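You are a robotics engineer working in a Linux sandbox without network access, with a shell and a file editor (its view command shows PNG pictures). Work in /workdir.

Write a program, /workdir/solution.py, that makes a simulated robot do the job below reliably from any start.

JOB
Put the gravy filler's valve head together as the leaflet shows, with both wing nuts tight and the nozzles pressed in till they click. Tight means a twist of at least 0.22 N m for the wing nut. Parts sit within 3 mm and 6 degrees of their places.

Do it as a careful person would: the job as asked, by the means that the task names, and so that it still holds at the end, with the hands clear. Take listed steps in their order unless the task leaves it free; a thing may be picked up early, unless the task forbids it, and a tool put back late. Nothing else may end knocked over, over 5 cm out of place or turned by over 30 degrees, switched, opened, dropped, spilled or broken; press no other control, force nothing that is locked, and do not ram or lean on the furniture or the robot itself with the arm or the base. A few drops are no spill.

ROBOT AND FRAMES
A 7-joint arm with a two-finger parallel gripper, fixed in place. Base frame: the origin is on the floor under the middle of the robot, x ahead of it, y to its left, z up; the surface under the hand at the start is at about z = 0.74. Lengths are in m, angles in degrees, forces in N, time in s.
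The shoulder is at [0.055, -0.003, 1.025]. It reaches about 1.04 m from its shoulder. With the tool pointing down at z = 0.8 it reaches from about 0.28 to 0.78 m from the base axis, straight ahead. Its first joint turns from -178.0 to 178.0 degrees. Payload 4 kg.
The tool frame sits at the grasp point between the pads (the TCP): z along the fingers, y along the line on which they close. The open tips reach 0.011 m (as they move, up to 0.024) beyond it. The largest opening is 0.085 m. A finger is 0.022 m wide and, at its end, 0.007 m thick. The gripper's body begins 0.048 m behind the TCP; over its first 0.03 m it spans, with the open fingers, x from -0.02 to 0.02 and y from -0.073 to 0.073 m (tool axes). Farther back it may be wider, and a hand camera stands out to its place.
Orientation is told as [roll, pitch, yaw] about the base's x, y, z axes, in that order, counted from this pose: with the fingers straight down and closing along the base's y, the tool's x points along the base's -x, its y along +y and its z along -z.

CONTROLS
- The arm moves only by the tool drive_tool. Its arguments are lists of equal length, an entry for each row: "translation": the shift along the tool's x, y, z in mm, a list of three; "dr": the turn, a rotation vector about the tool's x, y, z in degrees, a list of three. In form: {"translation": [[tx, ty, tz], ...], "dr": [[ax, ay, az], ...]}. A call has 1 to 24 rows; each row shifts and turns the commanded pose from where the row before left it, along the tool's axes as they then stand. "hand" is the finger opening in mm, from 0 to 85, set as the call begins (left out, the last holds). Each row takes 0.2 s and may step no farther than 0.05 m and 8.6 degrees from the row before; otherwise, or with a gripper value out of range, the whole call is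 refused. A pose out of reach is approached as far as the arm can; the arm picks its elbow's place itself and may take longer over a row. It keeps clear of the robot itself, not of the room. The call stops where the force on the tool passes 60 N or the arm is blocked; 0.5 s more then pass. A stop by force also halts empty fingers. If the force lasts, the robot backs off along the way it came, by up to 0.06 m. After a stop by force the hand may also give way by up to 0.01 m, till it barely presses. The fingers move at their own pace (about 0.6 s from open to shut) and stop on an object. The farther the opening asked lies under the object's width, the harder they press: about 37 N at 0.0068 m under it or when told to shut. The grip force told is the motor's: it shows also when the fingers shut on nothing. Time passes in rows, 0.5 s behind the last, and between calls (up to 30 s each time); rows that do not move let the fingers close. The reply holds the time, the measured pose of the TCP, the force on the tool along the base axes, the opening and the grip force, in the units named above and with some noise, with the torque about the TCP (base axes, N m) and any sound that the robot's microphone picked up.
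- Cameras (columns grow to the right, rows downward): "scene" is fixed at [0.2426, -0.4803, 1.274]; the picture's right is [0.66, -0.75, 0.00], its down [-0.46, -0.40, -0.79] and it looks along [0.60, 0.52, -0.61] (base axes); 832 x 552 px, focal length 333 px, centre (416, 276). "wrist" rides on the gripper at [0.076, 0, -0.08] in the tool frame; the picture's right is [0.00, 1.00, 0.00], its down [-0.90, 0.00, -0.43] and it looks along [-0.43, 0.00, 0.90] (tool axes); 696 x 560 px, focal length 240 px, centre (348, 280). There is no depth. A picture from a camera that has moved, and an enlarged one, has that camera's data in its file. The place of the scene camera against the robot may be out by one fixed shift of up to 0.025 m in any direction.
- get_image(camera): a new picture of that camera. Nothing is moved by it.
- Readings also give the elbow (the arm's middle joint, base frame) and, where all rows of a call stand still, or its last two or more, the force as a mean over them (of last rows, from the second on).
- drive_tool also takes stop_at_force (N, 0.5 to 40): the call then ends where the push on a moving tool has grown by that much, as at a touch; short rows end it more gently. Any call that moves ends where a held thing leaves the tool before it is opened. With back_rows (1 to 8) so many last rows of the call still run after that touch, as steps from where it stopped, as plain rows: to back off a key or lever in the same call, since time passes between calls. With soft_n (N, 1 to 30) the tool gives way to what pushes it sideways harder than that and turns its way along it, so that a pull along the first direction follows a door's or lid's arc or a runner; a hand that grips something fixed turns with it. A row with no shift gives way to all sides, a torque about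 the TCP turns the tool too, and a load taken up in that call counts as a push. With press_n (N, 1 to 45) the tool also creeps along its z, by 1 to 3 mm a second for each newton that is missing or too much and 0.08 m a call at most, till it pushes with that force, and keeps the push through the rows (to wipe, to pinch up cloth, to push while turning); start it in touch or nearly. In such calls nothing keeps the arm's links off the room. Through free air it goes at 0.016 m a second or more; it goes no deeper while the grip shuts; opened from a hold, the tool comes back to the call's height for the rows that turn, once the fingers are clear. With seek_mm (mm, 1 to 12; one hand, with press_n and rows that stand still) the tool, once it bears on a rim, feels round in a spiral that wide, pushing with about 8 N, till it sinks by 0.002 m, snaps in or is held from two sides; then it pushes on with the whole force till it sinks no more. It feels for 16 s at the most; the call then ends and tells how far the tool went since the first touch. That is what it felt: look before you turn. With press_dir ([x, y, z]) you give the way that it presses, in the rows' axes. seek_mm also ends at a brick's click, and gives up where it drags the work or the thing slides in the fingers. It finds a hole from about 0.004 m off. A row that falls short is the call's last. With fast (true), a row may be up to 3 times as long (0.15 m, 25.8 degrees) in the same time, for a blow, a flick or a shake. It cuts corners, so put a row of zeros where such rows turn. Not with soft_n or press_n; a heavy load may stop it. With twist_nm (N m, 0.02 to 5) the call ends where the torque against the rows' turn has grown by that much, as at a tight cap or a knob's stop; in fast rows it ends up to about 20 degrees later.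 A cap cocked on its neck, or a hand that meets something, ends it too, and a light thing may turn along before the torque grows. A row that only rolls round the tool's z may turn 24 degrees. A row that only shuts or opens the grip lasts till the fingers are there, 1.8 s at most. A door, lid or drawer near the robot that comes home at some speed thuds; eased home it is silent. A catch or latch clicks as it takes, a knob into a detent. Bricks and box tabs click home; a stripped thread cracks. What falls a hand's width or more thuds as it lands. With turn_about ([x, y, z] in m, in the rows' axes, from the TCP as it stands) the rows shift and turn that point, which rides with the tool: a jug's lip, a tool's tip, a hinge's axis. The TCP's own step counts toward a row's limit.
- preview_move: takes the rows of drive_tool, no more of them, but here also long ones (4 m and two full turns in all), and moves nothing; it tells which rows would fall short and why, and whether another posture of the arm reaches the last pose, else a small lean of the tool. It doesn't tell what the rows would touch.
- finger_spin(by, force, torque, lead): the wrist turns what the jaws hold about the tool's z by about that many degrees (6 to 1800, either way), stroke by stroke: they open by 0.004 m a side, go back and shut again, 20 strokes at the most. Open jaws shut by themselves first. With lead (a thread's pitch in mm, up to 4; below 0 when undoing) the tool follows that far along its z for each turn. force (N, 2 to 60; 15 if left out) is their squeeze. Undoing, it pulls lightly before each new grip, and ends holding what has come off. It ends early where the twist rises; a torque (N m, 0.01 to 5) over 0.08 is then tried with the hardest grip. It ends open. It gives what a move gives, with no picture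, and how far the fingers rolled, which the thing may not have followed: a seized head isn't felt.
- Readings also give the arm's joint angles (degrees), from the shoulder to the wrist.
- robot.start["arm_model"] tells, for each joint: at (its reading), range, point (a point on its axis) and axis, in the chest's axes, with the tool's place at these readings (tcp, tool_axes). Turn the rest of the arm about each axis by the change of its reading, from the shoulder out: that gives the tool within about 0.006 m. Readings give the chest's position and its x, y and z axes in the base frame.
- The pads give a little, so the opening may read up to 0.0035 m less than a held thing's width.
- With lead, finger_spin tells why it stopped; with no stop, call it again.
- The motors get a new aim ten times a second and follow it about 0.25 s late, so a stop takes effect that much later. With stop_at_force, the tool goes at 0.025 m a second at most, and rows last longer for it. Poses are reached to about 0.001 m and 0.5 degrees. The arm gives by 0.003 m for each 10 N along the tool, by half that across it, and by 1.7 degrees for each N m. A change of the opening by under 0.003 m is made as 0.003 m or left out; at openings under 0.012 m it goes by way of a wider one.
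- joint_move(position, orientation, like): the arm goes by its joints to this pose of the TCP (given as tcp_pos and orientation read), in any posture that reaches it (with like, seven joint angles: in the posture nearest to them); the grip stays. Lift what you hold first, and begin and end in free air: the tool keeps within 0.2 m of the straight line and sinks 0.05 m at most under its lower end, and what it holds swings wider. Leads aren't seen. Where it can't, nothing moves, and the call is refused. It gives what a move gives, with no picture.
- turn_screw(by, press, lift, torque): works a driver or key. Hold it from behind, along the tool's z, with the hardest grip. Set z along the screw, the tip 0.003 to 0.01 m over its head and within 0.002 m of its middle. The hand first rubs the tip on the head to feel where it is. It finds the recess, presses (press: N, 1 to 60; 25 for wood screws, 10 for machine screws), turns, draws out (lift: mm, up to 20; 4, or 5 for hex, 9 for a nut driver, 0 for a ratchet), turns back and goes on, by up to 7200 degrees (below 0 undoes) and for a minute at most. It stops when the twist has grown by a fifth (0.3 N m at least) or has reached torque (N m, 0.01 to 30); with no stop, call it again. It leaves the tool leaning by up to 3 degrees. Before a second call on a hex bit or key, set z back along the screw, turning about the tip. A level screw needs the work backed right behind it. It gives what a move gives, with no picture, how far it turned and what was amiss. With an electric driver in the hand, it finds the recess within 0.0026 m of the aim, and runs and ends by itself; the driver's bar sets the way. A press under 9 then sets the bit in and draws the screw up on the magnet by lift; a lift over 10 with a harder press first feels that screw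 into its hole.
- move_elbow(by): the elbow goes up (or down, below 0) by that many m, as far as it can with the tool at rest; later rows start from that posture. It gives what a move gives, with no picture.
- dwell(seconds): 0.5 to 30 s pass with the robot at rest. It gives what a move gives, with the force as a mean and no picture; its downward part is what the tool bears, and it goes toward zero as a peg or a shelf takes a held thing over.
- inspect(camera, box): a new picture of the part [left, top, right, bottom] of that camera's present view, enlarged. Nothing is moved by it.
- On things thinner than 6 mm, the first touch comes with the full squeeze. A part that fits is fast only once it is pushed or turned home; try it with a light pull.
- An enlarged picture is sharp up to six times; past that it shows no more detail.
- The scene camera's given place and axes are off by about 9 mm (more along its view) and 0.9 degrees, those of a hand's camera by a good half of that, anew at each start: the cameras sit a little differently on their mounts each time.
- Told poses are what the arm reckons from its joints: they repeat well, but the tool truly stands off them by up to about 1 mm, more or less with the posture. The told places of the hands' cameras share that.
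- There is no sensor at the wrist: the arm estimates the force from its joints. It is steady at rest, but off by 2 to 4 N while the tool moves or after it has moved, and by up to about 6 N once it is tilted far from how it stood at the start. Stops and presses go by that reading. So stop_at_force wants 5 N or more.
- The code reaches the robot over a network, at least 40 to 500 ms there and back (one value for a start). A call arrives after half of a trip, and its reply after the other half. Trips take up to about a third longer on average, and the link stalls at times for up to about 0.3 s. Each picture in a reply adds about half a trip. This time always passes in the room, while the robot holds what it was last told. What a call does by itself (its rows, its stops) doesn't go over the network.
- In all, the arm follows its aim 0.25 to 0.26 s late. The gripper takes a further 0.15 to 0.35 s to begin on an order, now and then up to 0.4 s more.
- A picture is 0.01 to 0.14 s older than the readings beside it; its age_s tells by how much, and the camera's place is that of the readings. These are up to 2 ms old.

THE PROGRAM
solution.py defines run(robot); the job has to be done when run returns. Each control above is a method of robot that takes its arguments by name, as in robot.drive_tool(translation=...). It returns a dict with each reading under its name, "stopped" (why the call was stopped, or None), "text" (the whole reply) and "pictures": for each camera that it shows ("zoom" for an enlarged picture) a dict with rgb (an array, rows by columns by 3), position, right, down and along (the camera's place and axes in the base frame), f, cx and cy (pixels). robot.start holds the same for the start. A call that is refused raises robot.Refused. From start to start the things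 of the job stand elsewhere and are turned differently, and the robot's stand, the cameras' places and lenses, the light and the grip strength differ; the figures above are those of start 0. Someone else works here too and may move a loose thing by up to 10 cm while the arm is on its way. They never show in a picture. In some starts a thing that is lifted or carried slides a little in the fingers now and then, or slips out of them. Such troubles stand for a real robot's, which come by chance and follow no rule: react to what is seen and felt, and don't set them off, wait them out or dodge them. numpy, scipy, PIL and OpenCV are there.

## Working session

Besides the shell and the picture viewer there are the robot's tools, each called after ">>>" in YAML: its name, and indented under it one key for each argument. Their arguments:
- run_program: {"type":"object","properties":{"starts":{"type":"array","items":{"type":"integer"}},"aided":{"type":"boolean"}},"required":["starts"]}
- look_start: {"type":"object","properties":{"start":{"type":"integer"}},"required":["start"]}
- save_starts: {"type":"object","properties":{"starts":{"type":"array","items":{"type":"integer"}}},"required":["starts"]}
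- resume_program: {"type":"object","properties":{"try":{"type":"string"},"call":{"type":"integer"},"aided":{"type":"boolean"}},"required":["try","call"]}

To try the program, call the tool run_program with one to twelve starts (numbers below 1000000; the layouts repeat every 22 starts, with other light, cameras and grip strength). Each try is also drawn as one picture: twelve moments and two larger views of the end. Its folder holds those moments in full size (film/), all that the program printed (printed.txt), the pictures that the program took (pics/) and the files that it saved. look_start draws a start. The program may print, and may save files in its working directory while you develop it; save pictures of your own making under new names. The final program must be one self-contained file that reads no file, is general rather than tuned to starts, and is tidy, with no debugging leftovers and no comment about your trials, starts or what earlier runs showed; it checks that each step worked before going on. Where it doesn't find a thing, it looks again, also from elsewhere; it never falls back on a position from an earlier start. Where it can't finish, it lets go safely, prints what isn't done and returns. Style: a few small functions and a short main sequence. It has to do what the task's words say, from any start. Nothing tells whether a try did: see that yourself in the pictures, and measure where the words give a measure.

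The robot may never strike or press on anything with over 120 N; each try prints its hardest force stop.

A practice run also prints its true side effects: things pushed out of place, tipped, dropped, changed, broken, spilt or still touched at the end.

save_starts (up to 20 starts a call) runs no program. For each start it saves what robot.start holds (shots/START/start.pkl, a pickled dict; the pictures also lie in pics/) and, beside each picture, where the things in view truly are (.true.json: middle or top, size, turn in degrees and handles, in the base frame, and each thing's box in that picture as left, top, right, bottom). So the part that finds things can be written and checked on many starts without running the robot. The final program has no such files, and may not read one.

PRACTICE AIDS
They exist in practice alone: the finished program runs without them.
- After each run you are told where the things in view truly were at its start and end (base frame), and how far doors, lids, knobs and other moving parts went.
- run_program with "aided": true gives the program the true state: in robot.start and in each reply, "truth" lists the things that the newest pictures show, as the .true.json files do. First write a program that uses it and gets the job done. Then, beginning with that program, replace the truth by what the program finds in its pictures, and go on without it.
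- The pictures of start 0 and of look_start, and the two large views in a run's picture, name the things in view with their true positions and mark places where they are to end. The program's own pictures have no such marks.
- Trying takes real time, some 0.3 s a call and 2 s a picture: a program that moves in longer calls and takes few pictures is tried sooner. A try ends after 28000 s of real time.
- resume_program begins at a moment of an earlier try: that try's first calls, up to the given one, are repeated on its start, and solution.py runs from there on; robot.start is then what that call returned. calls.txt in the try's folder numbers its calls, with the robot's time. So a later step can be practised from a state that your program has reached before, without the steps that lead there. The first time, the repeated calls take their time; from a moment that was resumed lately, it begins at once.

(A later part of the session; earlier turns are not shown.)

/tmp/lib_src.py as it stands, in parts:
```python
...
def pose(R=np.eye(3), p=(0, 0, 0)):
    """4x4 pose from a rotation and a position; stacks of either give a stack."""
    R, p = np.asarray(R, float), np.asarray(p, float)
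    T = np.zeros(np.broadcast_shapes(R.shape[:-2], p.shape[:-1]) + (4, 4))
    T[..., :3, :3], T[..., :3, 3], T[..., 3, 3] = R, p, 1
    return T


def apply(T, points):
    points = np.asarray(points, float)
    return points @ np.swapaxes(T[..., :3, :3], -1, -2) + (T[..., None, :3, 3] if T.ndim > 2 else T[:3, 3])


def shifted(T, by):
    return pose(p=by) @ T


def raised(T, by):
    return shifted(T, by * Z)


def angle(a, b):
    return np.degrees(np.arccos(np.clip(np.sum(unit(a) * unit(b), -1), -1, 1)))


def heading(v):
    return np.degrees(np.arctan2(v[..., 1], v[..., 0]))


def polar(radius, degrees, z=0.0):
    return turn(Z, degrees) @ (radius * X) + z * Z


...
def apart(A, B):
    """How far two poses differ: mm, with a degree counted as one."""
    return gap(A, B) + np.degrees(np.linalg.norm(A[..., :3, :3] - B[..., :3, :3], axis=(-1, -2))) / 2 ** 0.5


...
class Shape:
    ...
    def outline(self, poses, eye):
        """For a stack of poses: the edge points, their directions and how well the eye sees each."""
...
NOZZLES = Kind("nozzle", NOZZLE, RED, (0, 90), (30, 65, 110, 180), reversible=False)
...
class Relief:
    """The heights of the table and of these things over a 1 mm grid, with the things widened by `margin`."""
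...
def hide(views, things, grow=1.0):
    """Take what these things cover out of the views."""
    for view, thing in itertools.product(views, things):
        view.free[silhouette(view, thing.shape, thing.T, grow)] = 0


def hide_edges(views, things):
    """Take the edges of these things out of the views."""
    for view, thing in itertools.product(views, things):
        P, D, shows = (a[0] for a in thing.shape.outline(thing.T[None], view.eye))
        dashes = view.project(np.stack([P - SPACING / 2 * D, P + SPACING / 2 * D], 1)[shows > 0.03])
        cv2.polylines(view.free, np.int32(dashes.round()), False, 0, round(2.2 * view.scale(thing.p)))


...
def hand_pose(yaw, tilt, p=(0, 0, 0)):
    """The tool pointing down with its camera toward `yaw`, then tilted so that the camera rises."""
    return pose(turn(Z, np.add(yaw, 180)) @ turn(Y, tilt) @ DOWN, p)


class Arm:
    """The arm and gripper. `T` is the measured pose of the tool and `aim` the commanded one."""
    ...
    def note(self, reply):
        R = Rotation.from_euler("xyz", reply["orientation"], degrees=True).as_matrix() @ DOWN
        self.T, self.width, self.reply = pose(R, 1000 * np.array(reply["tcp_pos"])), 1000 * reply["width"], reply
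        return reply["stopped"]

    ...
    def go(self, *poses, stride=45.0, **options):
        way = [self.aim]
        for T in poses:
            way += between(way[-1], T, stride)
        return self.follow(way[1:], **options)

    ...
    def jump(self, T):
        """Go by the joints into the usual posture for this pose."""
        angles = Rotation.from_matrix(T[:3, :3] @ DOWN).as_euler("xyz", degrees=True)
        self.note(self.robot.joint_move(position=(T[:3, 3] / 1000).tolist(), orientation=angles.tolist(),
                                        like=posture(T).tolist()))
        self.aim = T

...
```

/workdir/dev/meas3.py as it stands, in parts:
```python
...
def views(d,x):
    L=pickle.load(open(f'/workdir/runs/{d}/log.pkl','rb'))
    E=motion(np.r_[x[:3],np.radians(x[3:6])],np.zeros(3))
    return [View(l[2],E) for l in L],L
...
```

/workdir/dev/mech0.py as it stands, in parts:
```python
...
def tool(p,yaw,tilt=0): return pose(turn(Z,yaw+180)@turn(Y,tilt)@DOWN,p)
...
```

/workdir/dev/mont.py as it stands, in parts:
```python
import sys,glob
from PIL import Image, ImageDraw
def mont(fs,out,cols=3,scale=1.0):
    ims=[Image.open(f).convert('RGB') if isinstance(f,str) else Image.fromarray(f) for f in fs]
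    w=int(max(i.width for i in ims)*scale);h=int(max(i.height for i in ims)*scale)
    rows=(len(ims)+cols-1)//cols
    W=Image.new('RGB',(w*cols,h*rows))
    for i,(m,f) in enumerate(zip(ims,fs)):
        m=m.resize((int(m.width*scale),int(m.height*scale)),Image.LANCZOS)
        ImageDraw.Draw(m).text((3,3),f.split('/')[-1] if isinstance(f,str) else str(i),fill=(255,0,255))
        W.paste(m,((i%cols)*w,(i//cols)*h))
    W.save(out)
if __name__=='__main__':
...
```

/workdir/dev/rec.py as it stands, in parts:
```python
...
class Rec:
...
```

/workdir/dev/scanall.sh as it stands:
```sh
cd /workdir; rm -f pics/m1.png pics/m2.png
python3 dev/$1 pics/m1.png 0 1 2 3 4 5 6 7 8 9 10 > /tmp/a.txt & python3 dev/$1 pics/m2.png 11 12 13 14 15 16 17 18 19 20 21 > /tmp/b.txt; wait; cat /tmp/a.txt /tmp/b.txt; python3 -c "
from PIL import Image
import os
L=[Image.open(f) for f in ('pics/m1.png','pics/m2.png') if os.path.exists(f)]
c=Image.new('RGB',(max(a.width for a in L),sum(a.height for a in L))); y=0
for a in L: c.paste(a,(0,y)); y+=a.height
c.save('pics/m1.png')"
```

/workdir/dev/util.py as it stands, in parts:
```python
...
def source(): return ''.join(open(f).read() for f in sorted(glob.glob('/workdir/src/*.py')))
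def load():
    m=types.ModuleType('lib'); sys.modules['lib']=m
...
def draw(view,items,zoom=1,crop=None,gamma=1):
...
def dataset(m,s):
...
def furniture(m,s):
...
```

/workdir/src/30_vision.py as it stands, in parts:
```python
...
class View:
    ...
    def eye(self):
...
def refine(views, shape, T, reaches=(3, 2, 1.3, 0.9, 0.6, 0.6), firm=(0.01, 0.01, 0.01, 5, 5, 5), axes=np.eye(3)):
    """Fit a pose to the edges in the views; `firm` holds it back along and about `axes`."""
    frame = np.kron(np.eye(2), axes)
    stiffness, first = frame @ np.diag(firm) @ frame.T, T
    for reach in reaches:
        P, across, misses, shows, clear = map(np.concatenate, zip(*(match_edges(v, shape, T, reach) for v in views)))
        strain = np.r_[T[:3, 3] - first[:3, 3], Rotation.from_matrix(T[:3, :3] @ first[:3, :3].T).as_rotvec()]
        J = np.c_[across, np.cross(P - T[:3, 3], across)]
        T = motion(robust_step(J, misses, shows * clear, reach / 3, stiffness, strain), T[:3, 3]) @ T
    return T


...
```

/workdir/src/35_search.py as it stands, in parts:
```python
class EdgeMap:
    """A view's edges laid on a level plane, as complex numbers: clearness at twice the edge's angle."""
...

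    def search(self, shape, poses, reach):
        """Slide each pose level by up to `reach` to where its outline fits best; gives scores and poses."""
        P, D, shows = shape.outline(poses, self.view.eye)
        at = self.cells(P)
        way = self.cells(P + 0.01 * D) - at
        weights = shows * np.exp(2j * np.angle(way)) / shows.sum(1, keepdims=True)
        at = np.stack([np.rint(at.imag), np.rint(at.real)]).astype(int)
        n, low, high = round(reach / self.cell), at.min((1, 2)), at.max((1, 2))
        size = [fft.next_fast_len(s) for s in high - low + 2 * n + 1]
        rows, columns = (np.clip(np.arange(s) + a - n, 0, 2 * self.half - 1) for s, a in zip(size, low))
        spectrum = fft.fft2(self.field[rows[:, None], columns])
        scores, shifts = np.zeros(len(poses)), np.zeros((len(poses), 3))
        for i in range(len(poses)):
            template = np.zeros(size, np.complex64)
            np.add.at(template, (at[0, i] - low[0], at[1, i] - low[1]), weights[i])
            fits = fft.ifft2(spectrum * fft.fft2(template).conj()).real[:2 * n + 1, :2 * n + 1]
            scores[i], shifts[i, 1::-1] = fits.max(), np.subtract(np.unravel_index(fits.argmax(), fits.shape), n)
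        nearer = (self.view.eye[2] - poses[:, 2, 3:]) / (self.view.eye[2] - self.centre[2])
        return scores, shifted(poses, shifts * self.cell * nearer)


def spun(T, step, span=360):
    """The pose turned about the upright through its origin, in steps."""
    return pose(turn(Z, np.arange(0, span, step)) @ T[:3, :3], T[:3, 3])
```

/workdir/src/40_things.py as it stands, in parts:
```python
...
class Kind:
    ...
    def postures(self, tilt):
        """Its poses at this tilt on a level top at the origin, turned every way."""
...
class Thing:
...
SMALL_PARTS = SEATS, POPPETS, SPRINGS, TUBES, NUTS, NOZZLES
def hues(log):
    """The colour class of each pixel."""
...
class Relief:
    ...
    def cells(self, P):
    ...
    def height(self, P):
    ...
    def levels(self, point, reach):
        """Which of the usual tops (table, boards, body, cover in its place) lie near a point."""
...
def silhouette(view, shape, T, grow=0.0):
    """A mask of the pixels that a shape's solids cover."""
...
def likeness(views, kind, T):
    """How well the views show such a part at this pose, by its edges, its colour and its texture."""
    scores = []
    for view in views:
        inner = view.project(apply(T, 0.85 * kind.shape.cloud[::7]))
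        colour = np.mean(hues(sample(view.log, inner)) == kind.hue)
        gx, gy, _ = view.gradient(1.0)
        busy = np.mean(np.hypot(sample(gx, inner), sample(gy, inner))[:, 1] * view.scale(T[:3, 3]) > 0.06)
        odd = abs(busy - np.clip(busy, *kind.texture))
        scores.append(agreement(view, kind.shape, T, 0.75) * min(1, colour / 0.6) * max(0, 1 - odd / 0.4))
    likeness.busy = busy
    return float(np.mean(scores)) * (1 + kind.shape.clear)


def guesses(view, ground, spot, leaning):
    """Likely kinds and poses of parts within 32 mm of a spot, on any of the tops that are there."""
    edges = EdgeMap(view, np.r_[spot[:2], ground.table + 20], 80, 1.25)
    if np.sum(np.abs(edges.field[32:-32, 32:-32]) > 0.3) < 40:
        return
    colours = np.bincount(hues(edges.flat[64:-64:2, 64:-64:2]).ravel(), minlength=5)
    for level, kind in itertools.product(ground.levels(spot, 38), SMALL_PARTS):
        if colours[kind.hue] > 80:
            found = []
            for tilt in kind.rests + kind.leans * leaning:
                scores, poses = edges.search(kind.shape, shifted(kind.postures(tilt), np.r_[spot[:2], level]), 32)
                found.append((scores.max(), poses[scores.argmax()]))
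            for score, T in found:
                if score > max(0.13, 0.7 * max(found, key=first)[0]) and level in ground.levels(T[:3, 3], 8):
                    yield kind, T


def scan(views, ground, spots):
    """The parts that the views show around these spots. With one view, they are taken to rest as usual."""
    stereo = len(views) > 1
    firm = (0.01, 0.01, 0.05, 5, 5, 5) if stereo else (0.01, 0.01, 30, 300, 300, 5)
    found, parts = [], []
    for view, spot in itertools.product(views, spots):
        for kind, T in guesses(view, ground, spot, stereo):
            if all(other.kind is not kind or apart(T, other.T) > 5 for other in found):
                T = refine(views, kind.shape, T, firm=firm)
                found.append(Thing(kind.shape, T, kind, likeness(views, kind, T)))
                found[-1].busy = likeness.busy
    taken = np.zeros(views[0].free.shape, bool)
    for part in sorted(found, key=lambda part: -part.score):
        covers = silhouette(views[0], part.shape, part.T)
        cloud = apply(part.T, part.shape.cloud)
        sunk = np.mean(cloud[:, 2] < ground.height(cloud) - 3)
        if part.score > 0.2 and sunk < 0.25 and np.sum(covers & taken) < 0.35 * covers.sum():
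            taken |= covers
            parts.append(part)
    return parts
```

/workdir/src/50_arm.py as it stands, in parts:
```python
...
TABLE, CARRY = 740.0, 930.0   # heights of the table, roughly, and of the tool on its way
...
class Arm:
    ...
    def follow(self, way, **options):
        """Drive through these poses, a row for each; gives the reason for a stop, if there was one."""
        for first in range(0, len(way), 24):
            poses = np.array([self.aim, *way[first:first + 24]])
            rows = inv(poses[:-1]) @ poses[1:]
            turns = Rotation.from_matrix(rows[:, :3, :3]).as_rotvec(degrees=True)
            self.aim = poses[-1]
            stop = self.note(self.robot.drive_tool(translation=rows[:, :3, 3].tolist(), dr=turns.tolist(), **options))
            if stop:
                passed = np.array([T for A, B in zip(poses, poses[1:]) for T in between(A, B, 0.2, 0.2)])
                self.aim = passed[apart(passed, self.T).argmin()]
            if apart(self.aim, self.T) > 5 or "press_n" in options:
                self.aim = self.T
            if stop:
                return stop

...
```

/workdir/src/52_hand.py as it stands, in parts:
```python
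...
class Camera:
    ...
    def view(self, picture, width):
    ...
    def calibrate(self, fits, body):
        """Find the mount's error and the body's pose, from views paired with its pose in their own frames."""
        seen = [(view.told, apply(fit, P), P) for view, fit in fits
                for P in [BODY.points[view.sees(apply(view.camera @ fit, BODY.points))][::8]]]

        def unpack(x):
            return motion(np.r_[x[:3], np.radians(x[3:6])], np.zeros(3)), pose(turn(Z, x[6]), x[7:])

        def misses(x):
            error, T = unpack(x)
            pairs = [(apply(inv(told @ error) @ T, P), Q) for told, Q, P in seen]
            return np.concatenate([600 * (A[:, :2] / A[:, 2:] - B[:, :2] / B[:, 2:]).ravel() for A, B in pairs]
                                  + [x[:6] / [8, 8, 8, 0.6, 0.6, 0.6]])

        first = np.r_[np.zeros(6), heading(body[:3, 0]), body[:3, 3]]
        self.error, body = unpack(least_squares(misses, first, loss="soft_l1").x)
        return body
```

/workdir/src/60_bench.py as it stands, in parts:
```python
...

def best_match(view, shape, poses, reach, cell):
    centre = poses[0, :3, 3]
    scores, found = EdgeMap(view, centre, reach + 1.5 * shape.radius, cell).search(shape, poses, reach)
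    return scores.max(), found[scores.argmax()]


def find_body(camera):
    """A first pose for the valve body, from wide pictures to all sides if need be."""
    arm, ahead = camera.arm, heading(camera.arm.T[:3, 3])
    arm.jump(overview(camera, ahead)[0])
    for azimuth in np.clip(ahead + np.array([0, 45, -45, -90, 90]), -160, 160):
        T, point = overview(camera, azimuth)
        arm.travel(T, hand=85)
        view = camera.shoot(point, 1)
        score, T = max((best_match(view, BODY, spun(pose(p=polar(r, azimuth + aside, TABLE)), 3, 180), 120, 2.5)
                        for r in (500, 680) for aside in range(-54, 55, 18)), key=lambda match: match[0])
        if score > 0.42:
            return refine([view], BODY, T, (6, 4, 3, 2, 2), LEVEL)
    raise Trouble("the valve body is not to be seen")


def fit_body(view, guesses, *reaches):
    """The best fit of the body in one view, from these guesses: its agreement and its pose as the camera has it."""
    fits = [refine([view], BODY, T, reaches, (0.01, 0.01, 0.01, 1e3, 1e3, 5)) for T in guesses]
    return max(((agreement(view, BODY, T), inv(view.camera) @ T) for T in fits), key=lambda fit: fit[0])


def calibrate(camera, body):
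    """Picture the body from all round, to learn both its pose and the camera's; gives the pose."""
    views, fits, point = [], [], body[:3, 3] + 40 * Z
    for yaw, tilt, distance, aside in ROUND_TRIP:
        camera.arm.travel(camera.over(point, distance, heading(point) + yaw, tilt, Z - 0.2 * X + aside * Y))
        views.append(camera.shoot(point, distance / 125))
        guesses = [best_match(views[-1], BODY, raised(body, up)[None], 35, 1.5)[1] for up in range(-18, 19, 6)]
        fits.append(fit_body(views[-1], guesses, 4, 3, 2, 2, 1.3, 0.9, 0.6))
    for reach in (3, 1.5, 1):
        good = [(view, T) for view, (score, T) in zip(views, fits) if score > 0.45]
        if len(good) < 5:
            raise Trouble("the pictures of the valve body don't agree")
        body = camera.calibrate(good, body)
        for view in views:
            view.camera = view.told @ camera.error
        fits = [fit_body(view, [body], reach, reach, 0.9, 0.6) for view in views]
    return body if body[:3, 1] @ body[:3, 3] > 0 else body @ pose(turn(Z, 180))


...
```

```bash
cd /workdir && python3 - <<'EOF'
import re
p='src/35_search.py'; s=open(p).read()
a=s.index('    def search('); b=s.index('def spun')
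s=s[:a]+'''    def search(self, shape, poses, reach, count=1):
        """Slide the poses level by up to `reach`; gives the places where an outline fits best, as (score, pose)."""
        P, D, shows = shape.outline(poses, self.view.eye)
        at = self.cells(P)
        way = self.cells(P + 0.01 * D) - at
        weights = shows * np.exp(2j * np.angle(way)) / shows.sum(1, keepdims=True)
        at = np.stack([np.rint(at.imag), np.rint(at.real)]).astype(int)
        n, low, high = round(reach / self.cell), at.min((1, 2)), at.max((1, 2))
        size = [fft.next_fast_len(s) for s in high - low + 2 * n + 1]
        rows, columns = (np.clip(np.arange(s) + a - n, 0, 2 * self.half - 1) for s, a in zip(size, low))
        spectrum = fft.fft2(self.field[rows[:, None], columns])
        fits = np.zeros((len(poses), 2 * n + 1, 2 * n + 1), np.float32)
        for i in range(len(poses)):
            template = np.zeros(size, np.complex64)
            np.add.at(template, (at[0, i] - low[0], at[1, i] - low[1]), weights[i])
            fits[i] = fft.ifft2(spectrum * fft.fft2(template).conj()).real[:2 * n + 1, :2 * n + 1]
        best = fits.max(0)
        peaks = np.argwhere(best == ndimage.maximum_filter(best, 7))
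        stride = self.cell * (self.view.eye[2] - poses[0, 2, 3]) / (self.view.eye[2] - self.centre[2])
        return [(best[j, i], shifted(poses[fits[:, j, i].argmax()], stride * np.array([i - n, j - n, 0])))
                for j, i in peaks[np.argsort(-best[tuple(peaks.T)])[:count]]]


'''+s[b:]
open(p,'w').write(s)
p='src/60_bench.py'; s=open(p).read()
s=s.replace('''def best_match(view, shape, poses, reach, cell):
    centre = poses[0, :3, 3]
    scores, found = EdgeMap(view, centre, reach + 1.5 * shape.radius, cell).search(shape, poses, reach)
    return scores.max(), found[scores.argmax()]
''','''def matches(view, shape, poses, reach, cell, count=1):
    return EdgeMap(view, poses[0, :3, 3], reach + 1.5 * shape.radius, cell).search(shape, poses, reach, count)
''')
s=s.replace("max((best_match(view, BODY, spun(pose(p=polar(r, azimuth + aside, TABLE)), 3, 180), 120, 2.5)","max((matches(view, BODY, spun(pose(p=polar(r, azimuth + aside, TABLE)), 3, 180), 120, 2.5)[0]")
s=s.replace("key=lambda match: match[0])","key=first)").replace("key=lambda fit: fit[0])","key=first)")
s=s.replace("best_match(views[-1], BODY, raised(body, up)[None], 35, 1.5)[1]","matches(views[-1], BODY, raised(body, up)[None], 35, 1.5)[0][1]")
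open(p,'w').write(s)
p='src/40_things.py'; s=open(p).read()
a=s.index('def guesses(')
s=s[:a]+'''def guesses(view, ground, spot, leaning):
    """Likely parts within 32 mm of a spot, on any of the tops that are there."""
    edges = EdgeMap(view, np.r_[spot[:2], ground.table + 20], 80, 1.25)
    if np.sum(np.abs(edges.field[32:-32, 32:-32]) > 0.3) < 40:
        return
    colours = np.bincount(hues(edges.flat[64:-64:2, 64:-64:2]).ravel(), minlength=5)
    for level, kind in itertools.product(ground.levels(spot, 38), SMALL_PARTS):
        if colours[kind.hue] > 80:
            for tilt in kind.rests + kind.leans * leaning:
                poses = shifted(kind.postures(tilt), np.r_[spot[:2], level])
                for score, T in edges.search(kind.shape, poses, 32, 3):
                    if score > 0.13 and level in ground.levels(T[:3, 3], 8):
                        yield Thing(kind.shape, T, kind, score)


def best_first(things):
    return sorted(things, key=lambda thing: -thing.score)


def distinct(rough):
    """The guesses worth a closer fit: the best few of each kind at each place."""
    kept = []
    for guess in best_first(rough):
        rivals = [other for other in kept if gap(guess.T, other.T) < 22]
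        like = [other for other in rivals if other.kind is guess.kind]
        if (len(like) < 5 and all(apart(guess.T, other.T) > 6 for other in like)
                and all(guess.score > 0.7 * other.score for other in like)
                and all(guess.score > 0.4 * other.score for other in rivals)):
            kept.append(guess)
    return kept


def scan(views, ground, spots):
    """The parts that the views show around these spots. With one view, they are taken to rest as usual."""
    stereo = len(views) > 1
    firm = (0.01, 0.01, 0.05, 5, 5, 5) if stereo else (0.01, 0.01, 30, 300, 300, 5)
    found = [part for view in views
             for part in distinct(guess for spot in spots for guess in guesses(view, ground, spot, stereo))]
    for part in found:
        part.T = refine(views, part.shape, part.T, firm=firm)
        part.score = likeness(views, part.kind, part.T)
    parts, taken = [], np.zeros(views[0].free.shape, bool)
    for part in best_first(part for part in found if part.score > 0.2):
        covers = silhouette(views[0], part.shape, part.T)
        cloud = apply(part.T, part.shape.cloud)
        sunk = np.mean(cloud[:, 2] < ground.height(cloud) - 3)
        if sunk < 0.25 and np.sum(covers & taken) < 0.35 * covers.sum():
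            taken |= covers
            parts.append(part)
    return parts
'''
s=s.replace("    likeness.busy = busy\n","")
open(p,'w').write(s)
for p,o,n in (('src/30_vision.py','stiffness, first = frame @ np.diag(firm) @ frame.T, T','stiffness, start = frame @ np.diag(firm) @ frame.T, T'),
 ('src/30_vision.py','T[:3, 3] - first[:3, 3], Rotation.from_matrix(T[:3, :3] @ first[:3, :3].T)','T[:3, 3] - start[:3, 3], Rotation.from_matrix(T[:3, :3] @ start[:3, :3].T)'),
 ('src/50_arm.py','for first in range(0, len(way), 24):\n            poses = np.array([self.aim, *way[first:first + 24]])','for i in range(0, len(way), 24):\n            poses = np.array([self.aim, *way[i:i + 24]])'),
 ('src/52_hand.py','first = np.r_[np.zeros(6), heading(body[:3, 0]), body[:3, 3]]\n        self.error, body = unpack(least_squares(misses, first,','start = np.r_[np.zeros(6), heading(body[:3, 0]), body[:3, 3]]\n        self.error, body = unpack(least_squares(misses, start,')):
    s=open(p).read(); assert o in s; open(p,'w').write(s.replace(o,n))
EOF
export OMP_NUM_THREADS=1; time sh dev/scanall.sh t_scan.py
```

```text
0 29s | val 68 60 53 | pop 67 64 58 22* | spr 59 57 56 29* | sig 99 89 67 35* | win 61 57 28* 25* | noz 72 59 41*
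1 21s | val 75 69 67 | pop 62 56 55 23* | spr 64 62 47 21* | sig 73 72 59 31* | win 55 54 35* 26* | noz 68 67 60 27*
2 18s | val 72 59 55 | pop 61 45 45 24* | spr 75 64 55 25* | sig 70 68 54 32* | win 73 45 27* 24* | noz 66 60 57
3 20s | val 79 78 78 | pop 69 61 42 26* | spr 70 65 64 | sig 91 79 55 32* | win 69 58 28* 27* | noz 78 75 74
4 17s | val 76 69 51 | pop 64 62 51 | spr 65 59 41 | sig 51 45 44 31* | win 64 43 27* 25* | noz 71 71 69 23*
5 22s | val 66 49 46 | pop 62 58 53 23* | spr 74 71 57 | sig 70 68 58 35* | win 72 55 25* 21* | noz 70 60 60
6 23s | val 74 70 56 | pop 56 53 31 21* | spr 61 58 30* 21* MISS | sig 80 63 51 28* | win 67 63 25* 24* | noz 73 71 67 25*
7 26s | val 71 70 57 | pop 71 64 52 32* | spr 68 66 61 | sig 84 59 59 37* | win 57 33* 30* 29* MISS | noz 69 67 40* 24*
8 19s | val 64 58 51 | pop 58 57 55 | spr 59 54 52 | sig 66 58 48 30* | win 59 36 26* 23* | noz 75 70 62
9 21s | val 76 72 66 | pop 71 68 57 25* | spr 71 64 54 | sig 75 61 60 27* | win 63 56 24* 24* | noz 84 80 78
10 23s | val 62 52 47 | pop 63 59 53 24* | spr 75 65 58 | sig 55 48 45 32* | win 55 36 24* 23* | noz 71 68 66
11 27s | val 72 71 62 | pop 60 55 45 25* | spr 80 68 63 | sig 92 80 79 36* | win 65 55 25* 24* | noz 67 64 58
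12 22s | val 75 66 58 | pop 66 60 54 21* | spr 72 63 48* 45 | sig 65 54 50 32* | win 63 59 24* 22* | noz 71 69 59
13 22s | val 78 77 72 | pop 70 61 57 21* | spr 73 72 65 28* | sig 85 79 73 29* | win 64 49 27* 25* | noz 77 71 67 23*
14 24s | val 77 73 52 | pop 69 62 60 29* | spr 73 64 50 | sig 76 68 66 34* | win 64 57 27* 24* | noz 70 67 63
15 22s | val 75 75 74 | pop 60 59 53 23* | spr 71 62 55 25* | sig 97 90 73 30* | win 66 66 30* 28* | noz 78 75 59
16 29s | val 67 63 48 | pop 64 58 55 24* | spr 71 64 59 | sig 85 82 62 26* | win 61 55 26* 25* | noz 65 63 55
17 20s | val 77 70 41 | pop 67 61 57 20* | spr 70 63 53 29* | sig 86 71 50 31* | win 69 67 26* 25* | noz 72 63 63
18 21s | val 77 75 64 | pop 68 66 59 26* | spr 67 60 55 | sig 87 76 43 32* | win 63 57 29* 27* | noz 72 68 65
19 17s | val 77 76 73 | pop 64 62 58 26* | spr 62 59 46 | sig 50 42 42 29* | win 47 40 30* 23* | noz 69 63 60
20 28s | val 67 64 57 | pop 69 61 56 22* | spr 67 63 61 20* | sig 73 72 72 32* | win 59 47 28* 28* | noz 74 65 48
21 19s | val 58 46 42 28* | pop 57 50 42 20* | spr 60 52 41 27* | sig 69 44 32* 31* | win 66 45 21* 21* | noz 65 60 43*
real	4m12.894s
user	8m6.626s
sys	0m1.968s
```

View /workdir/pics/m1.png

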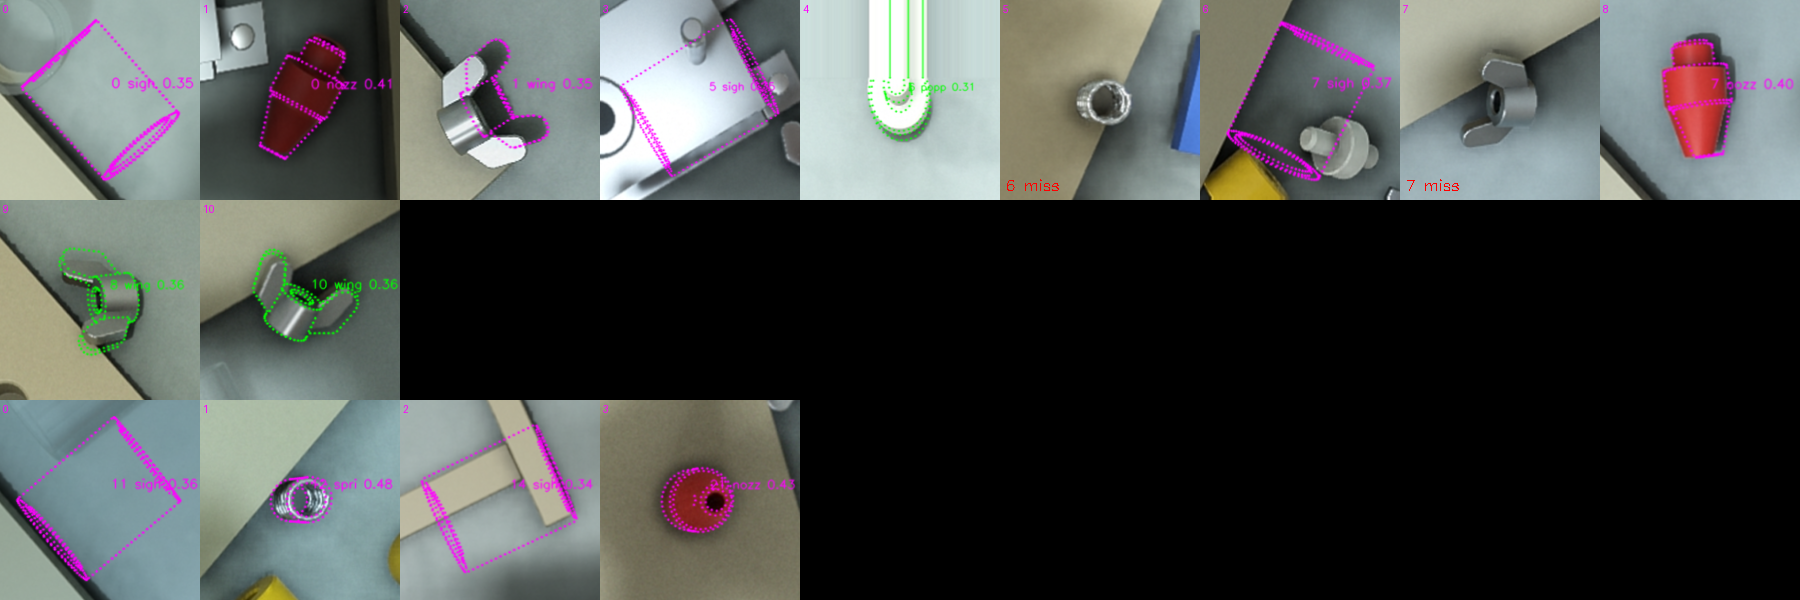

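```bash
cd /workdir && cat > dev/t_close.py <<'EOF'
import sys; sys.path.insert(0,'/workdir/dev')
from util import *
m=load(); globals().update({k:v for k,v in m.__dict__.items() if not k.startswith('__')})
ims=[]
for s in map(int,sys.argv[2:]):
    D=dataset(m,s); F=furniture(m,s); body=F[0].T; ground=Relief(body[2,3],F); t=time.time(); I=D['idx']('close'); line=''; res=[]; E=[]
    for i,j in zip(I[::2],I[1::2]):
        _,name,c=D['log'][i][0]
        if name=='head cover': continue
        V=[D['view'](i),D['view'](j)]; hide(V,F[:3]); hide_edges(V,F[3:])
        tr=[x for x in D['truth'] if np.allclose(1000*np.array(x['centre']),c)][0]
        parts=scan(V,ground,[c+(4,-3,0)]); L=[p for p in parts if p.kind.name==name and np.linalg.norm(p.p-c)<12]
        bad=[p for p in parts if p.score>0.33 and not any(x['name']==p.kind.name and np.linalg.norm(1000*np.array(x['centre'])-p.p)<12 for x in D['truth']) and p.kind is not NOZZLES]
        flag=bool(bad) or not L
        if L:
            p=L[0]; tilt=angle(p.T[:3,2],Z); e=p.p-c; dt=abs(min(tilt,180-tilt)-min(tr['tilt'],180-tr['tilt'])); res.append((name,p.T,p.score)); E.append(np.r_[e,dt])
            if np.linalg.norm(e)>2.5 or dt>4 or p.score<0.4: flag=True
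            if flag: line+=f" | {name[:4]} {p.score:.2f} {e.round(1)} t{tilt:.0f}/{tr['tilt']}"
        else: line+=f' | {name[:4]} MISS'
        if flag:
            for v in V: ims.append(draw(v,[(p.shape,p.T,(0,255,0) if p in L else (255,0,255),f'{s} {p.kind.name[:4]} {p.score:.2f}') for p in parts],1,(c,38,225)))
    print(s,f'{time.time()-t:.0f}s',np.mean(E,0).round(1),np.std(E,0).round(1),line,flush=True); pickle.dump(res,open(f'/tmp/close{s}.pkl','wb'))
if ims: mont(ims[:32],sys.argv[1],8,1)
EOF
export OMP_NUM_THREADS=1; time sh dev/scanall.sh t_close.py
```

```text
0 27s [0.  0.  0.2 0.6] [0.3 0.3 1.  1.1]  | spri 0.73 [ 0.6  0.6 -0.7] t4/0
1 26s [ 0.7  0.1 -0.5  0.8] [0.6 0.7 1.2 1.2]  | spri 0.67 [ 2.1  0.3 -3.1] t4/0 | spri 0.72 [ 1.4  0.7 -2.9] t3/0
2 25s [-0.3  1.2 -0.5  0.6] [1.  0.6 1.7 1. ]  | wing 0.54 [ 2.3  2.2 -4.3] t86/90 | sigh 0.59 [-0.3  1.6 -3.3] t91/90 | popp 0.55 [-0.5  2.  -2.8] t0/0 | popp 0.40 [-3.2  2.1  1.3] t0/0
3 23s [ 0.1 -0.4  0.2  0.5] [0.3 0.3 0.7 0.6] 
4 25s [-0.1  0.1  0.4  0.6] [0.3 0.3 0.9 0.9]  | spri 0.39 [-0.4  0.5 -2.5] t90/90
5 28s [-0.5 -0.8  0.8  0.4] [0.4 0.3 0.8 0.5] 
6 24s [-0.4 -0.5  0.1  1.2] [0.3 0.4 1.1 2.1]  | wing 0.64 [-0.6 -0.8 -0.7] t98/90
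7 29s [-0.2  1.4 -0.1  0.6] [0.8 0.4 1.  0.8]  | spri 0.66 [-0.7  1.8 -1.7] t1/0
8 23s [-0.8 -0.   0.1  0.8] [0.4 0.3 0.8 1.2]  | wing 0.65 [-1.1 -0.2  0.8] t94/90
9 25s [ 0.8 -0.2  0.2  0.6] [0.5 0.3 0.5 0.7] 
10 24s [-1.1  0.6  0.1  0.8] [0.5 0.5 0.7 1.2]  | spri 0.72 [-0.7  1.1 -0.9] t4/0
11 28s [ 0.5 -0.6  0.5  0.6] [0.3 0.4 0.9 0.7]  | spri 0.72 [ 0.8 -0.7 -1.3] t3/0
12 27s [-0.   0.3 -0.2  0.6] [0.3 0.3 1.  0.6] 
13 23s [ 0.6 -0.2  0.6  0.6] [0.2 0.4 0.6 0.9] 
14 26s [0.3 0.  0.2 0.4] [0.4 0.3 0.7 0.8] 
15 28s [ 0.  -0.1  0.5  0.4] [0.2 0.5 0.9 0.7] 
16 31s [-0.6  0.1  1.1  0.7] [0.3 0.3 0.4 0.9] 
17 31s [ 0.2 -0.3  0.4  0.6] [0.2 0.3 0.6 0.7] 
18 32s [-0.1 -0.4  0.8  0.5] [0.2 0.3 0.7 0.6] 
19 25s [-0.2  0.1  0.4  2.3] [0.4 0.8 1.4 6.4]  | spri 0.42 [ 0.7 -2.  -3.8] t93/90 | spri 0.43 [-0.2  2.1  3.1] t26/0
20 27s [-0.3  1.2  1.5  0.7] [0.5 0.4 0.6 0.7]  | wing 0.72 [-0.3  1.5  2.1] t88/90 | spri 0.70 [-0.3  1.5  2.2] t1/0 | popp 0.61 [-1.   1.9  2.2] t0/0 | valv 0.76 [-0.8  1.9  1.8] t0/0
21 24s [-0.3 -0.3 -0.3  2.3] [0.5 1.7 1.2 5.1]  | sigh 0.38 [-1.8 -6.5  1.4] t20/0 | popp 0.53 [-0.   0.4 -2.5] t0/0 | spri MISS | spri 0.58 [ 0.5  0.4 -2. ] t5/0
real	5m5.286s
user	9m8.646s
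sys	0m2.195s
```

View /workdir/pics/m1.png

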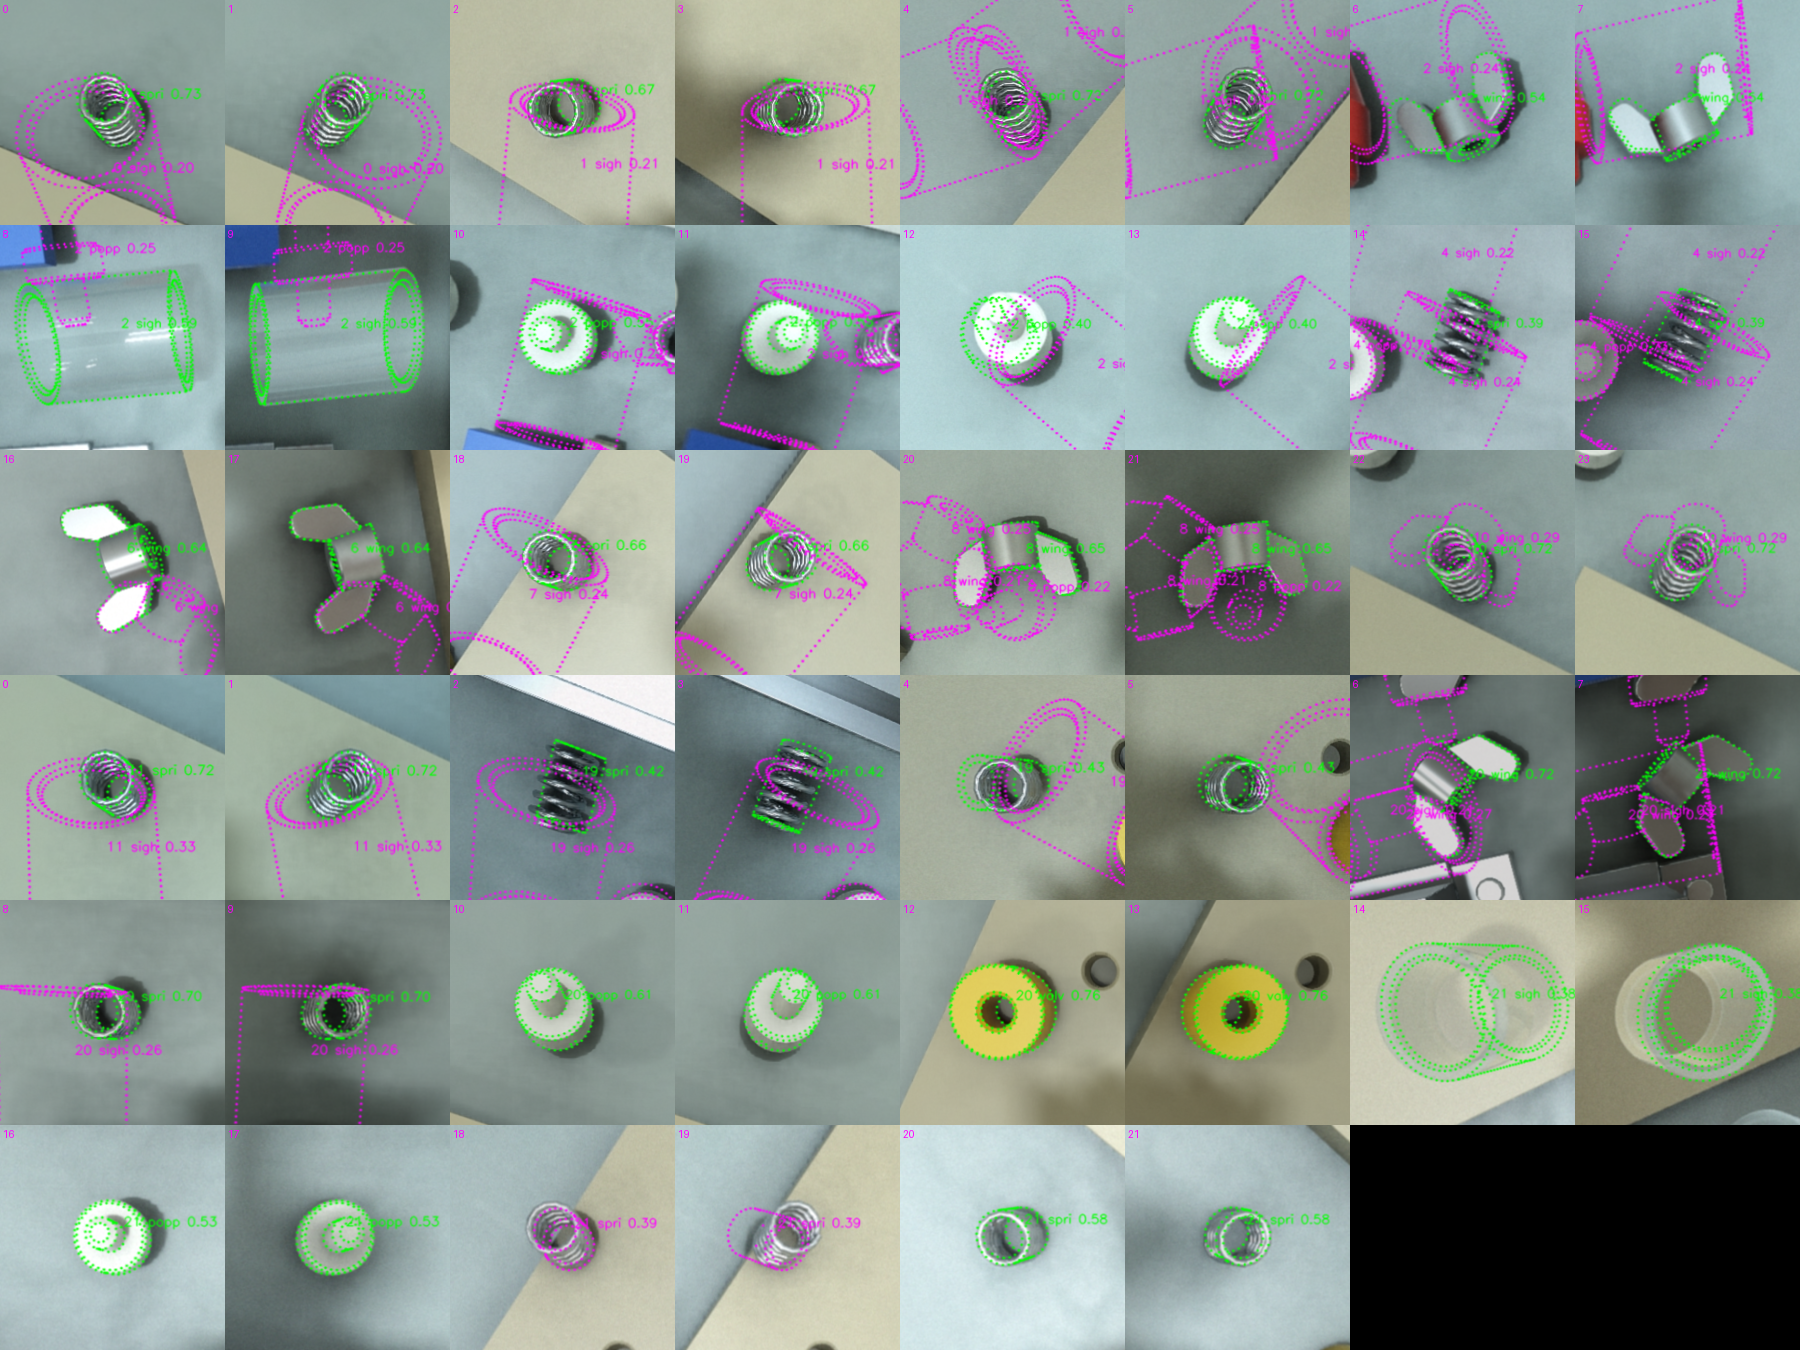

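```bash
cd /workdir && cat > /tmp/t.py <<'EOF'
import sys; sys.path.insert(0,'/workdir/dev')
from util import *
m=load(); globals().update({k:v for k,v in m.__dict__.items() if not k.startswith('__')})
for s in (1,2,3,16,19,21):
    D=dataset(m,s); I=D['idx']('close'); F=furniture(m,s); rows=[]
    for i,j in zip(I[::2],I[1::2]):
        _,name,c=D['log'][i][0]
        tr=[x for x in D['truth'] if np.allclose(1000*np.array(x['centre']),c)][0]
        if tr['tilt']!=0 or name not in('poppet','valve seat','sight tube'): continue
        k=[k for k in SMALL_PARTS if k.name==name][0]; r=[]
        for n in (i,j):
            v=D['view'](n); T=matches(v,k.shape,pose(p=c)[None],6,0.7)[0][1]; T=refine([v],k.shape,T,(1,0.6,0.6),(0.01,0.01,1e3,1e6,1e6,5))
            r+=[*(T[:3,3]-c)[:2],np.linalg.norm(v.tool[:3,3]-D['log'][n][3][:3,3]),np.degrees(Rotation.from_matrix(v.tool[:3,:3].T@D['log'][n][3][:3,:3]).magnitude()),D['log'][n][1].get('age_s',-1)]
        r=np.array(r); rows.append(np.r_[np.hypot(*c[:2])/100,r,r[:2]-r[5:7]])
    print(s); print(np.array(rows))
print(D['log'][0][1].keys())
EOF
OMP_NUM_THREADS=1 python3 /tmp/t.py; sed -n 60,66p runs/015_start2/trace.txt | cut -c1-250
```

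```text
1
[[ 6.61  0.97 -0.75  0.45  0.04  0.02  0.94 -0.36  0.27  0.14  0.03  0.02 -0.39]
 [ 6.8   0.61  0.09  0.39  0.1   0.03  0.73  0.05  0.23  0.09  0.02 -0.11  0.04]
 [ 4.92  0.46  0.23  0.6   0.32  0.03  0.33  0.05  0.82  0.1   0.03  0.13  0.19]
 [ 7.79  1.36  0.32  0.29  0.12  0.02  1.19  0.05  1.33  0.22  0.03  0.17  0.28]
 [ 4.56 -0.12  0.73  0.04  0.03  0.03 -0.26  1.13  0.34  0.1   0.03  0.14 -0.4 ]
 [ 8.67  1.41  0.84  1.14  0.07  0.02  1.42  0.23  0.58  0.15  0.03 -0.01  0.6 ]
 [ 5.95  0.53  0.41  0.19  0.04  0.03  0.4   0.39  0.4   0.03  0.04  0.13  0.02]
 [ 6.99  0.33  1.77  0.86  0.13  0.02  0.35  1.39  0.47  0.07  0.03 -0.01  0.38]]
2
[[ 5.36 -1.27  0.81  1.01  0.24  0.11 -0.41  0.45  0.92  0.1   0.11 -0.85  0.35]
 [ 5.94 -0.1   0.76  0.47  0.08  0.12 -0.    0.76  0.36  0.08  0.12 -0.1   0.  ]
 [ 7.63 -0.31  1.09  0.36  0.07  0.12 -1.05  2.5   1.4   0.16  0.13  0.74 -1.41]
 [ 7.78 -0.36  0.78  0.19  0.05  0.11 -0.27  0.67  0.25  0.04  0.11 -0.09  0.1 ]
 [ 4.98 -0.23  0.66  0.43  0.08  0.1  -0.01  0.81  0.33  0.14  0.1  -0.23 -0.16]
 [ 5.56 -0.36  0.86  0.38  0.01  0.12 -0.96  1.32  0.44  0.15  0.13  0.6  -0.45]
 [ 6.9  -0.91  0.84  0.4   0.06  0.1  -0.51  0.4   0.3   0.05  0.1  -0.4   0.44]
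 [ 8.74  1.16  0.28  2.05  0.25  0.11 -2.6   2.25  0.76  0.17  0.12  3.77 -1.98]]
3
[[ 7.1  -0.34 -0.42  0.71  0.11  0.04 -0.36 -0.43  0.37  0.08  0.03  0.03  0.02]
 [ 5.22 -0.25 -0.67  0.09  0.07  0.05 -0.15 -0.41  0.5   0.17  0.05 -0.1  -0.27]
 [ 5.85  0.16 -0.6   0.45  0.08  0.04  0.25 -0.86  0.1   0.1   0.04 -0.08  0.26]
 [ 8.98  0.09 -0.21  1.33  0.13  0.04 -0.04 -0.3   0.49  0.05  0.04  0.13  0.09]
 [ 6.41  0.46 -0.41  0.81  0.23  0.03  0.43 -0.73  0.21  0.08  0.02  0.03  0.33]
 [ 7.57  0.18 -0.45  1.1   0.11  0.05  0.3  -0.88  0.67  0.04  0.04 -0.12  0.43]
 [ 4.67  0.37  0.06  0.47  0.34  0.03  0.63  0.05  0.54  0.19  0.05 -0.26  0.01]
 [ 7.57 -0.11 -0.64  0.63  0.1   0.03  0.27 -0.97  0.91  0.1   0.05 -0.38  0.33]]
16
[[ 5.93 -0.17  0.75  0.43  0.14  0.04 -0.1   0.46  0.62  0.18  0.03 -0.06  0.29]
 [ 5.16 -0.27  0.3   0.28  0.26  0.04 -0.66 -0.15  0.63  0.14  0.04  0.39  0.45]
 [ 7.89  0.08  0.49  0.72  0.28  0.04 -0.12 -0.14  0.93  0.25  0.05  0.2   0.63]
 [ 4.69 -0.44  0.3   0.52  0.08  0.02 -0.41 -0.58  0.53  0.07  0.05 -0.03  0.88]
 [ 5.22 -0.94  0.32  0.29  0.04  0.03 -0.71 -0.19  0.39  0.1   0.03 -0.23  0.51]
 [ 7.85 -0.55  0.05  0.14  0.03  0.04 -0.27 -0.42  0.52  0.05  0.02 -0.28  0.47]
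 [ 7.11 -0.67 -0.12  1.19  0.23  0.03 -0.38 -0.64  0.75  0.06  0.02 -0.29  0.53]
 [ 4.95 -0.68  0.5   0.38  0.08  0.03 -0.33 -0.05  0.31  0.09  0.05 -0.36  0.55]
 [ 5.44 -0.39  0.05  0.32  0.08  0.03 -0.03 -0.23  0.08  0.08  0.05 -0.36  0.28]]
19
[[ 7.56 -0.38 -0.18  0.89  0.16  0.02 -0.6  -0.2   1.04  0.21  0.02  0.22  0.02]
 [ 6.84 -0.29 -0.28  0.5   0.06  0.04 -0.42 -0.13  0.34  0.11  0.03  0.13 -0.15]
 [ 4.75 -0.65  0.78  0.32  0.21  0.04 -0.64  0.6   0.66  0.2   0.03 -0.01  0.17]
 [ 7.85 -0.19  0.61  1.13  0.37  0.03 -0.38  0.23  0.38  0.11  0.04  0.2   0.38]
 [ 7.24 -0.6   0.73  0.7   0.05  0.04 -0.33  0.11  0.74  0.19  0.04 -0.27  0.61]
 [ 8.13  0.17  0.8   0.14  0.13  0.02  0.87  0.39  1.58  0.2   0.04 -0.69  0.41]
 [ 6.56 -0.22  0.26  0.49  0.05  0.03 -0.35  0.28  1.25  0.18  0.03  0.13 -0.02]]
21
[[ 6.78  0.07 -0.14  0.73  0.12  0.03  0.22  0.2   0.96  0.18  0.02 -0.15 -0.34]
 [ 5.47  0.01 -0.27  0.39  0.06  0.04 -0.08  0.09  0.76  0.05  0.03  0.1  -0.36]
 [ 6.04 -0.34  0.13  0.59  0.11  0.05  0.    0.23  0.47  0.12  0.04 -0.34 -0.11]
 [ 7.61 -0.08 -0.29  0.69  0.13  0.04 -0.4   0.98  1.51  0.13  0.05  0.33 -1.27]
 [ 5.23 -0.57 -0.36  0.25  0.1   0.02 -0.62 -0.51  0.23  0.04  0.02  0.05  0.14]
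 [ 8.52 -0.47  1.15  0.23  0.06  0.03 -0.5   0.9   1.37  0.08  0.03  0.04  0.25]
 [ 7.13 -0.63  0.09  0.37  0.06  0.04 -1.09 -0.12  0.99  0.09  0.05  0.47  0.21]]
dict_keys(['position', 'right', 'down', 'along', 'f', 'cx', 'cy', 'age_s', 'rgb'])
60 w122 inspect {'camera': 'wrist', 'box': [233.31, 148.09, 462.27, 332.31]} 
61 w124 t93 drive_tool {'translation': 5, 'hand': 85} p[453.5, -160.9, 1031.5] o[-0.2, 5.2, 160.4] F[-0.7, 3.2, 0.6] M[-0.34, -0.06, -0.06] w85.2 g0.2 q[12, 16, 46, 95, -13, 69, 17] 
62 w126 inspect {'camera': 'wrist', 'box': [234.2, 98.36, 463.16, 282.57]} 
63 w127 t95 drive_tool {'translation': 4, 'hand': 85} p[332.1, -170.6, 1038.7] o[-0.1, 0.1, 152.8] F[-0.4, 1.1, -0.8] M[-0.03, -0.03, 0.04] w85.2 g0.1 q[13, 2, 48, 106, -2, 72, 8] 
64 w128 inspect {'camera': 'wrist', 'box': [234.57, 109.67, 461.75, 292.45]} 
65 w130 t98 drive_tool {'translation': 5, 'hand': 85} p[310.0, -321.5, 1034.6] o[0.1, 2.8, 134.1] F[-0.6, 0.9, -1.5] M[-0.11, 0.05, -0.06] w85.2 g0.1 q[-9, 17, 58, 96, -16, 73, 24] 
66 w131 inspect {'camera': 'wrist', 'box': [233.95, 87.64, 462.91, 271.86]} 
```

```bash
cd /workdir && cat > solution.py <<'EOF'
import sys; sys.path.insert(0,'/workdir/dev')
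from util import source
from rec import Rec
exec(source())
def run(robot):
    arm=Arm(Rec(robot)); arm.jump(hand_pose(0,0,(500,0,1000)))
    def err(): return np.round(np.r_[arm.T[:3,3]-arm.aim[:3,3],np.degrees(Rotation.from_matrix(arm.T[:3,:3]@arm.aim[:3,:3].T).magnitude())],2).tolist()
    for T in (hand_pose(20,25,(750,300,950)),hand_pose(20,25,(790,180,950)),hand_pose(-20,0,(450,-200,950)),hand_pose(-20,0,(450,-200,900))):
        arm.go(T); L=[err()]
        for k in range(3): arm.note(robot.dwell(seconds=0.5)); L.append(err())
        print('dwell',L)
    for T in (hand_pose(20,25,(750,300,950)),hand_pose(20,25,(790,180,950)),hand_pose(-20,0,(450,-200,950)),hand_pose(-20,0,(450,-200,900))):
        arm.go(T,T,T,T); L=[err()]
        for k in range(2): arm.note(robot.dwell(seconds=0.5)); L.append(err())
        arm.go(T); L.append(err())
        print('still',L)
EOF
```

```text
(no output)
```

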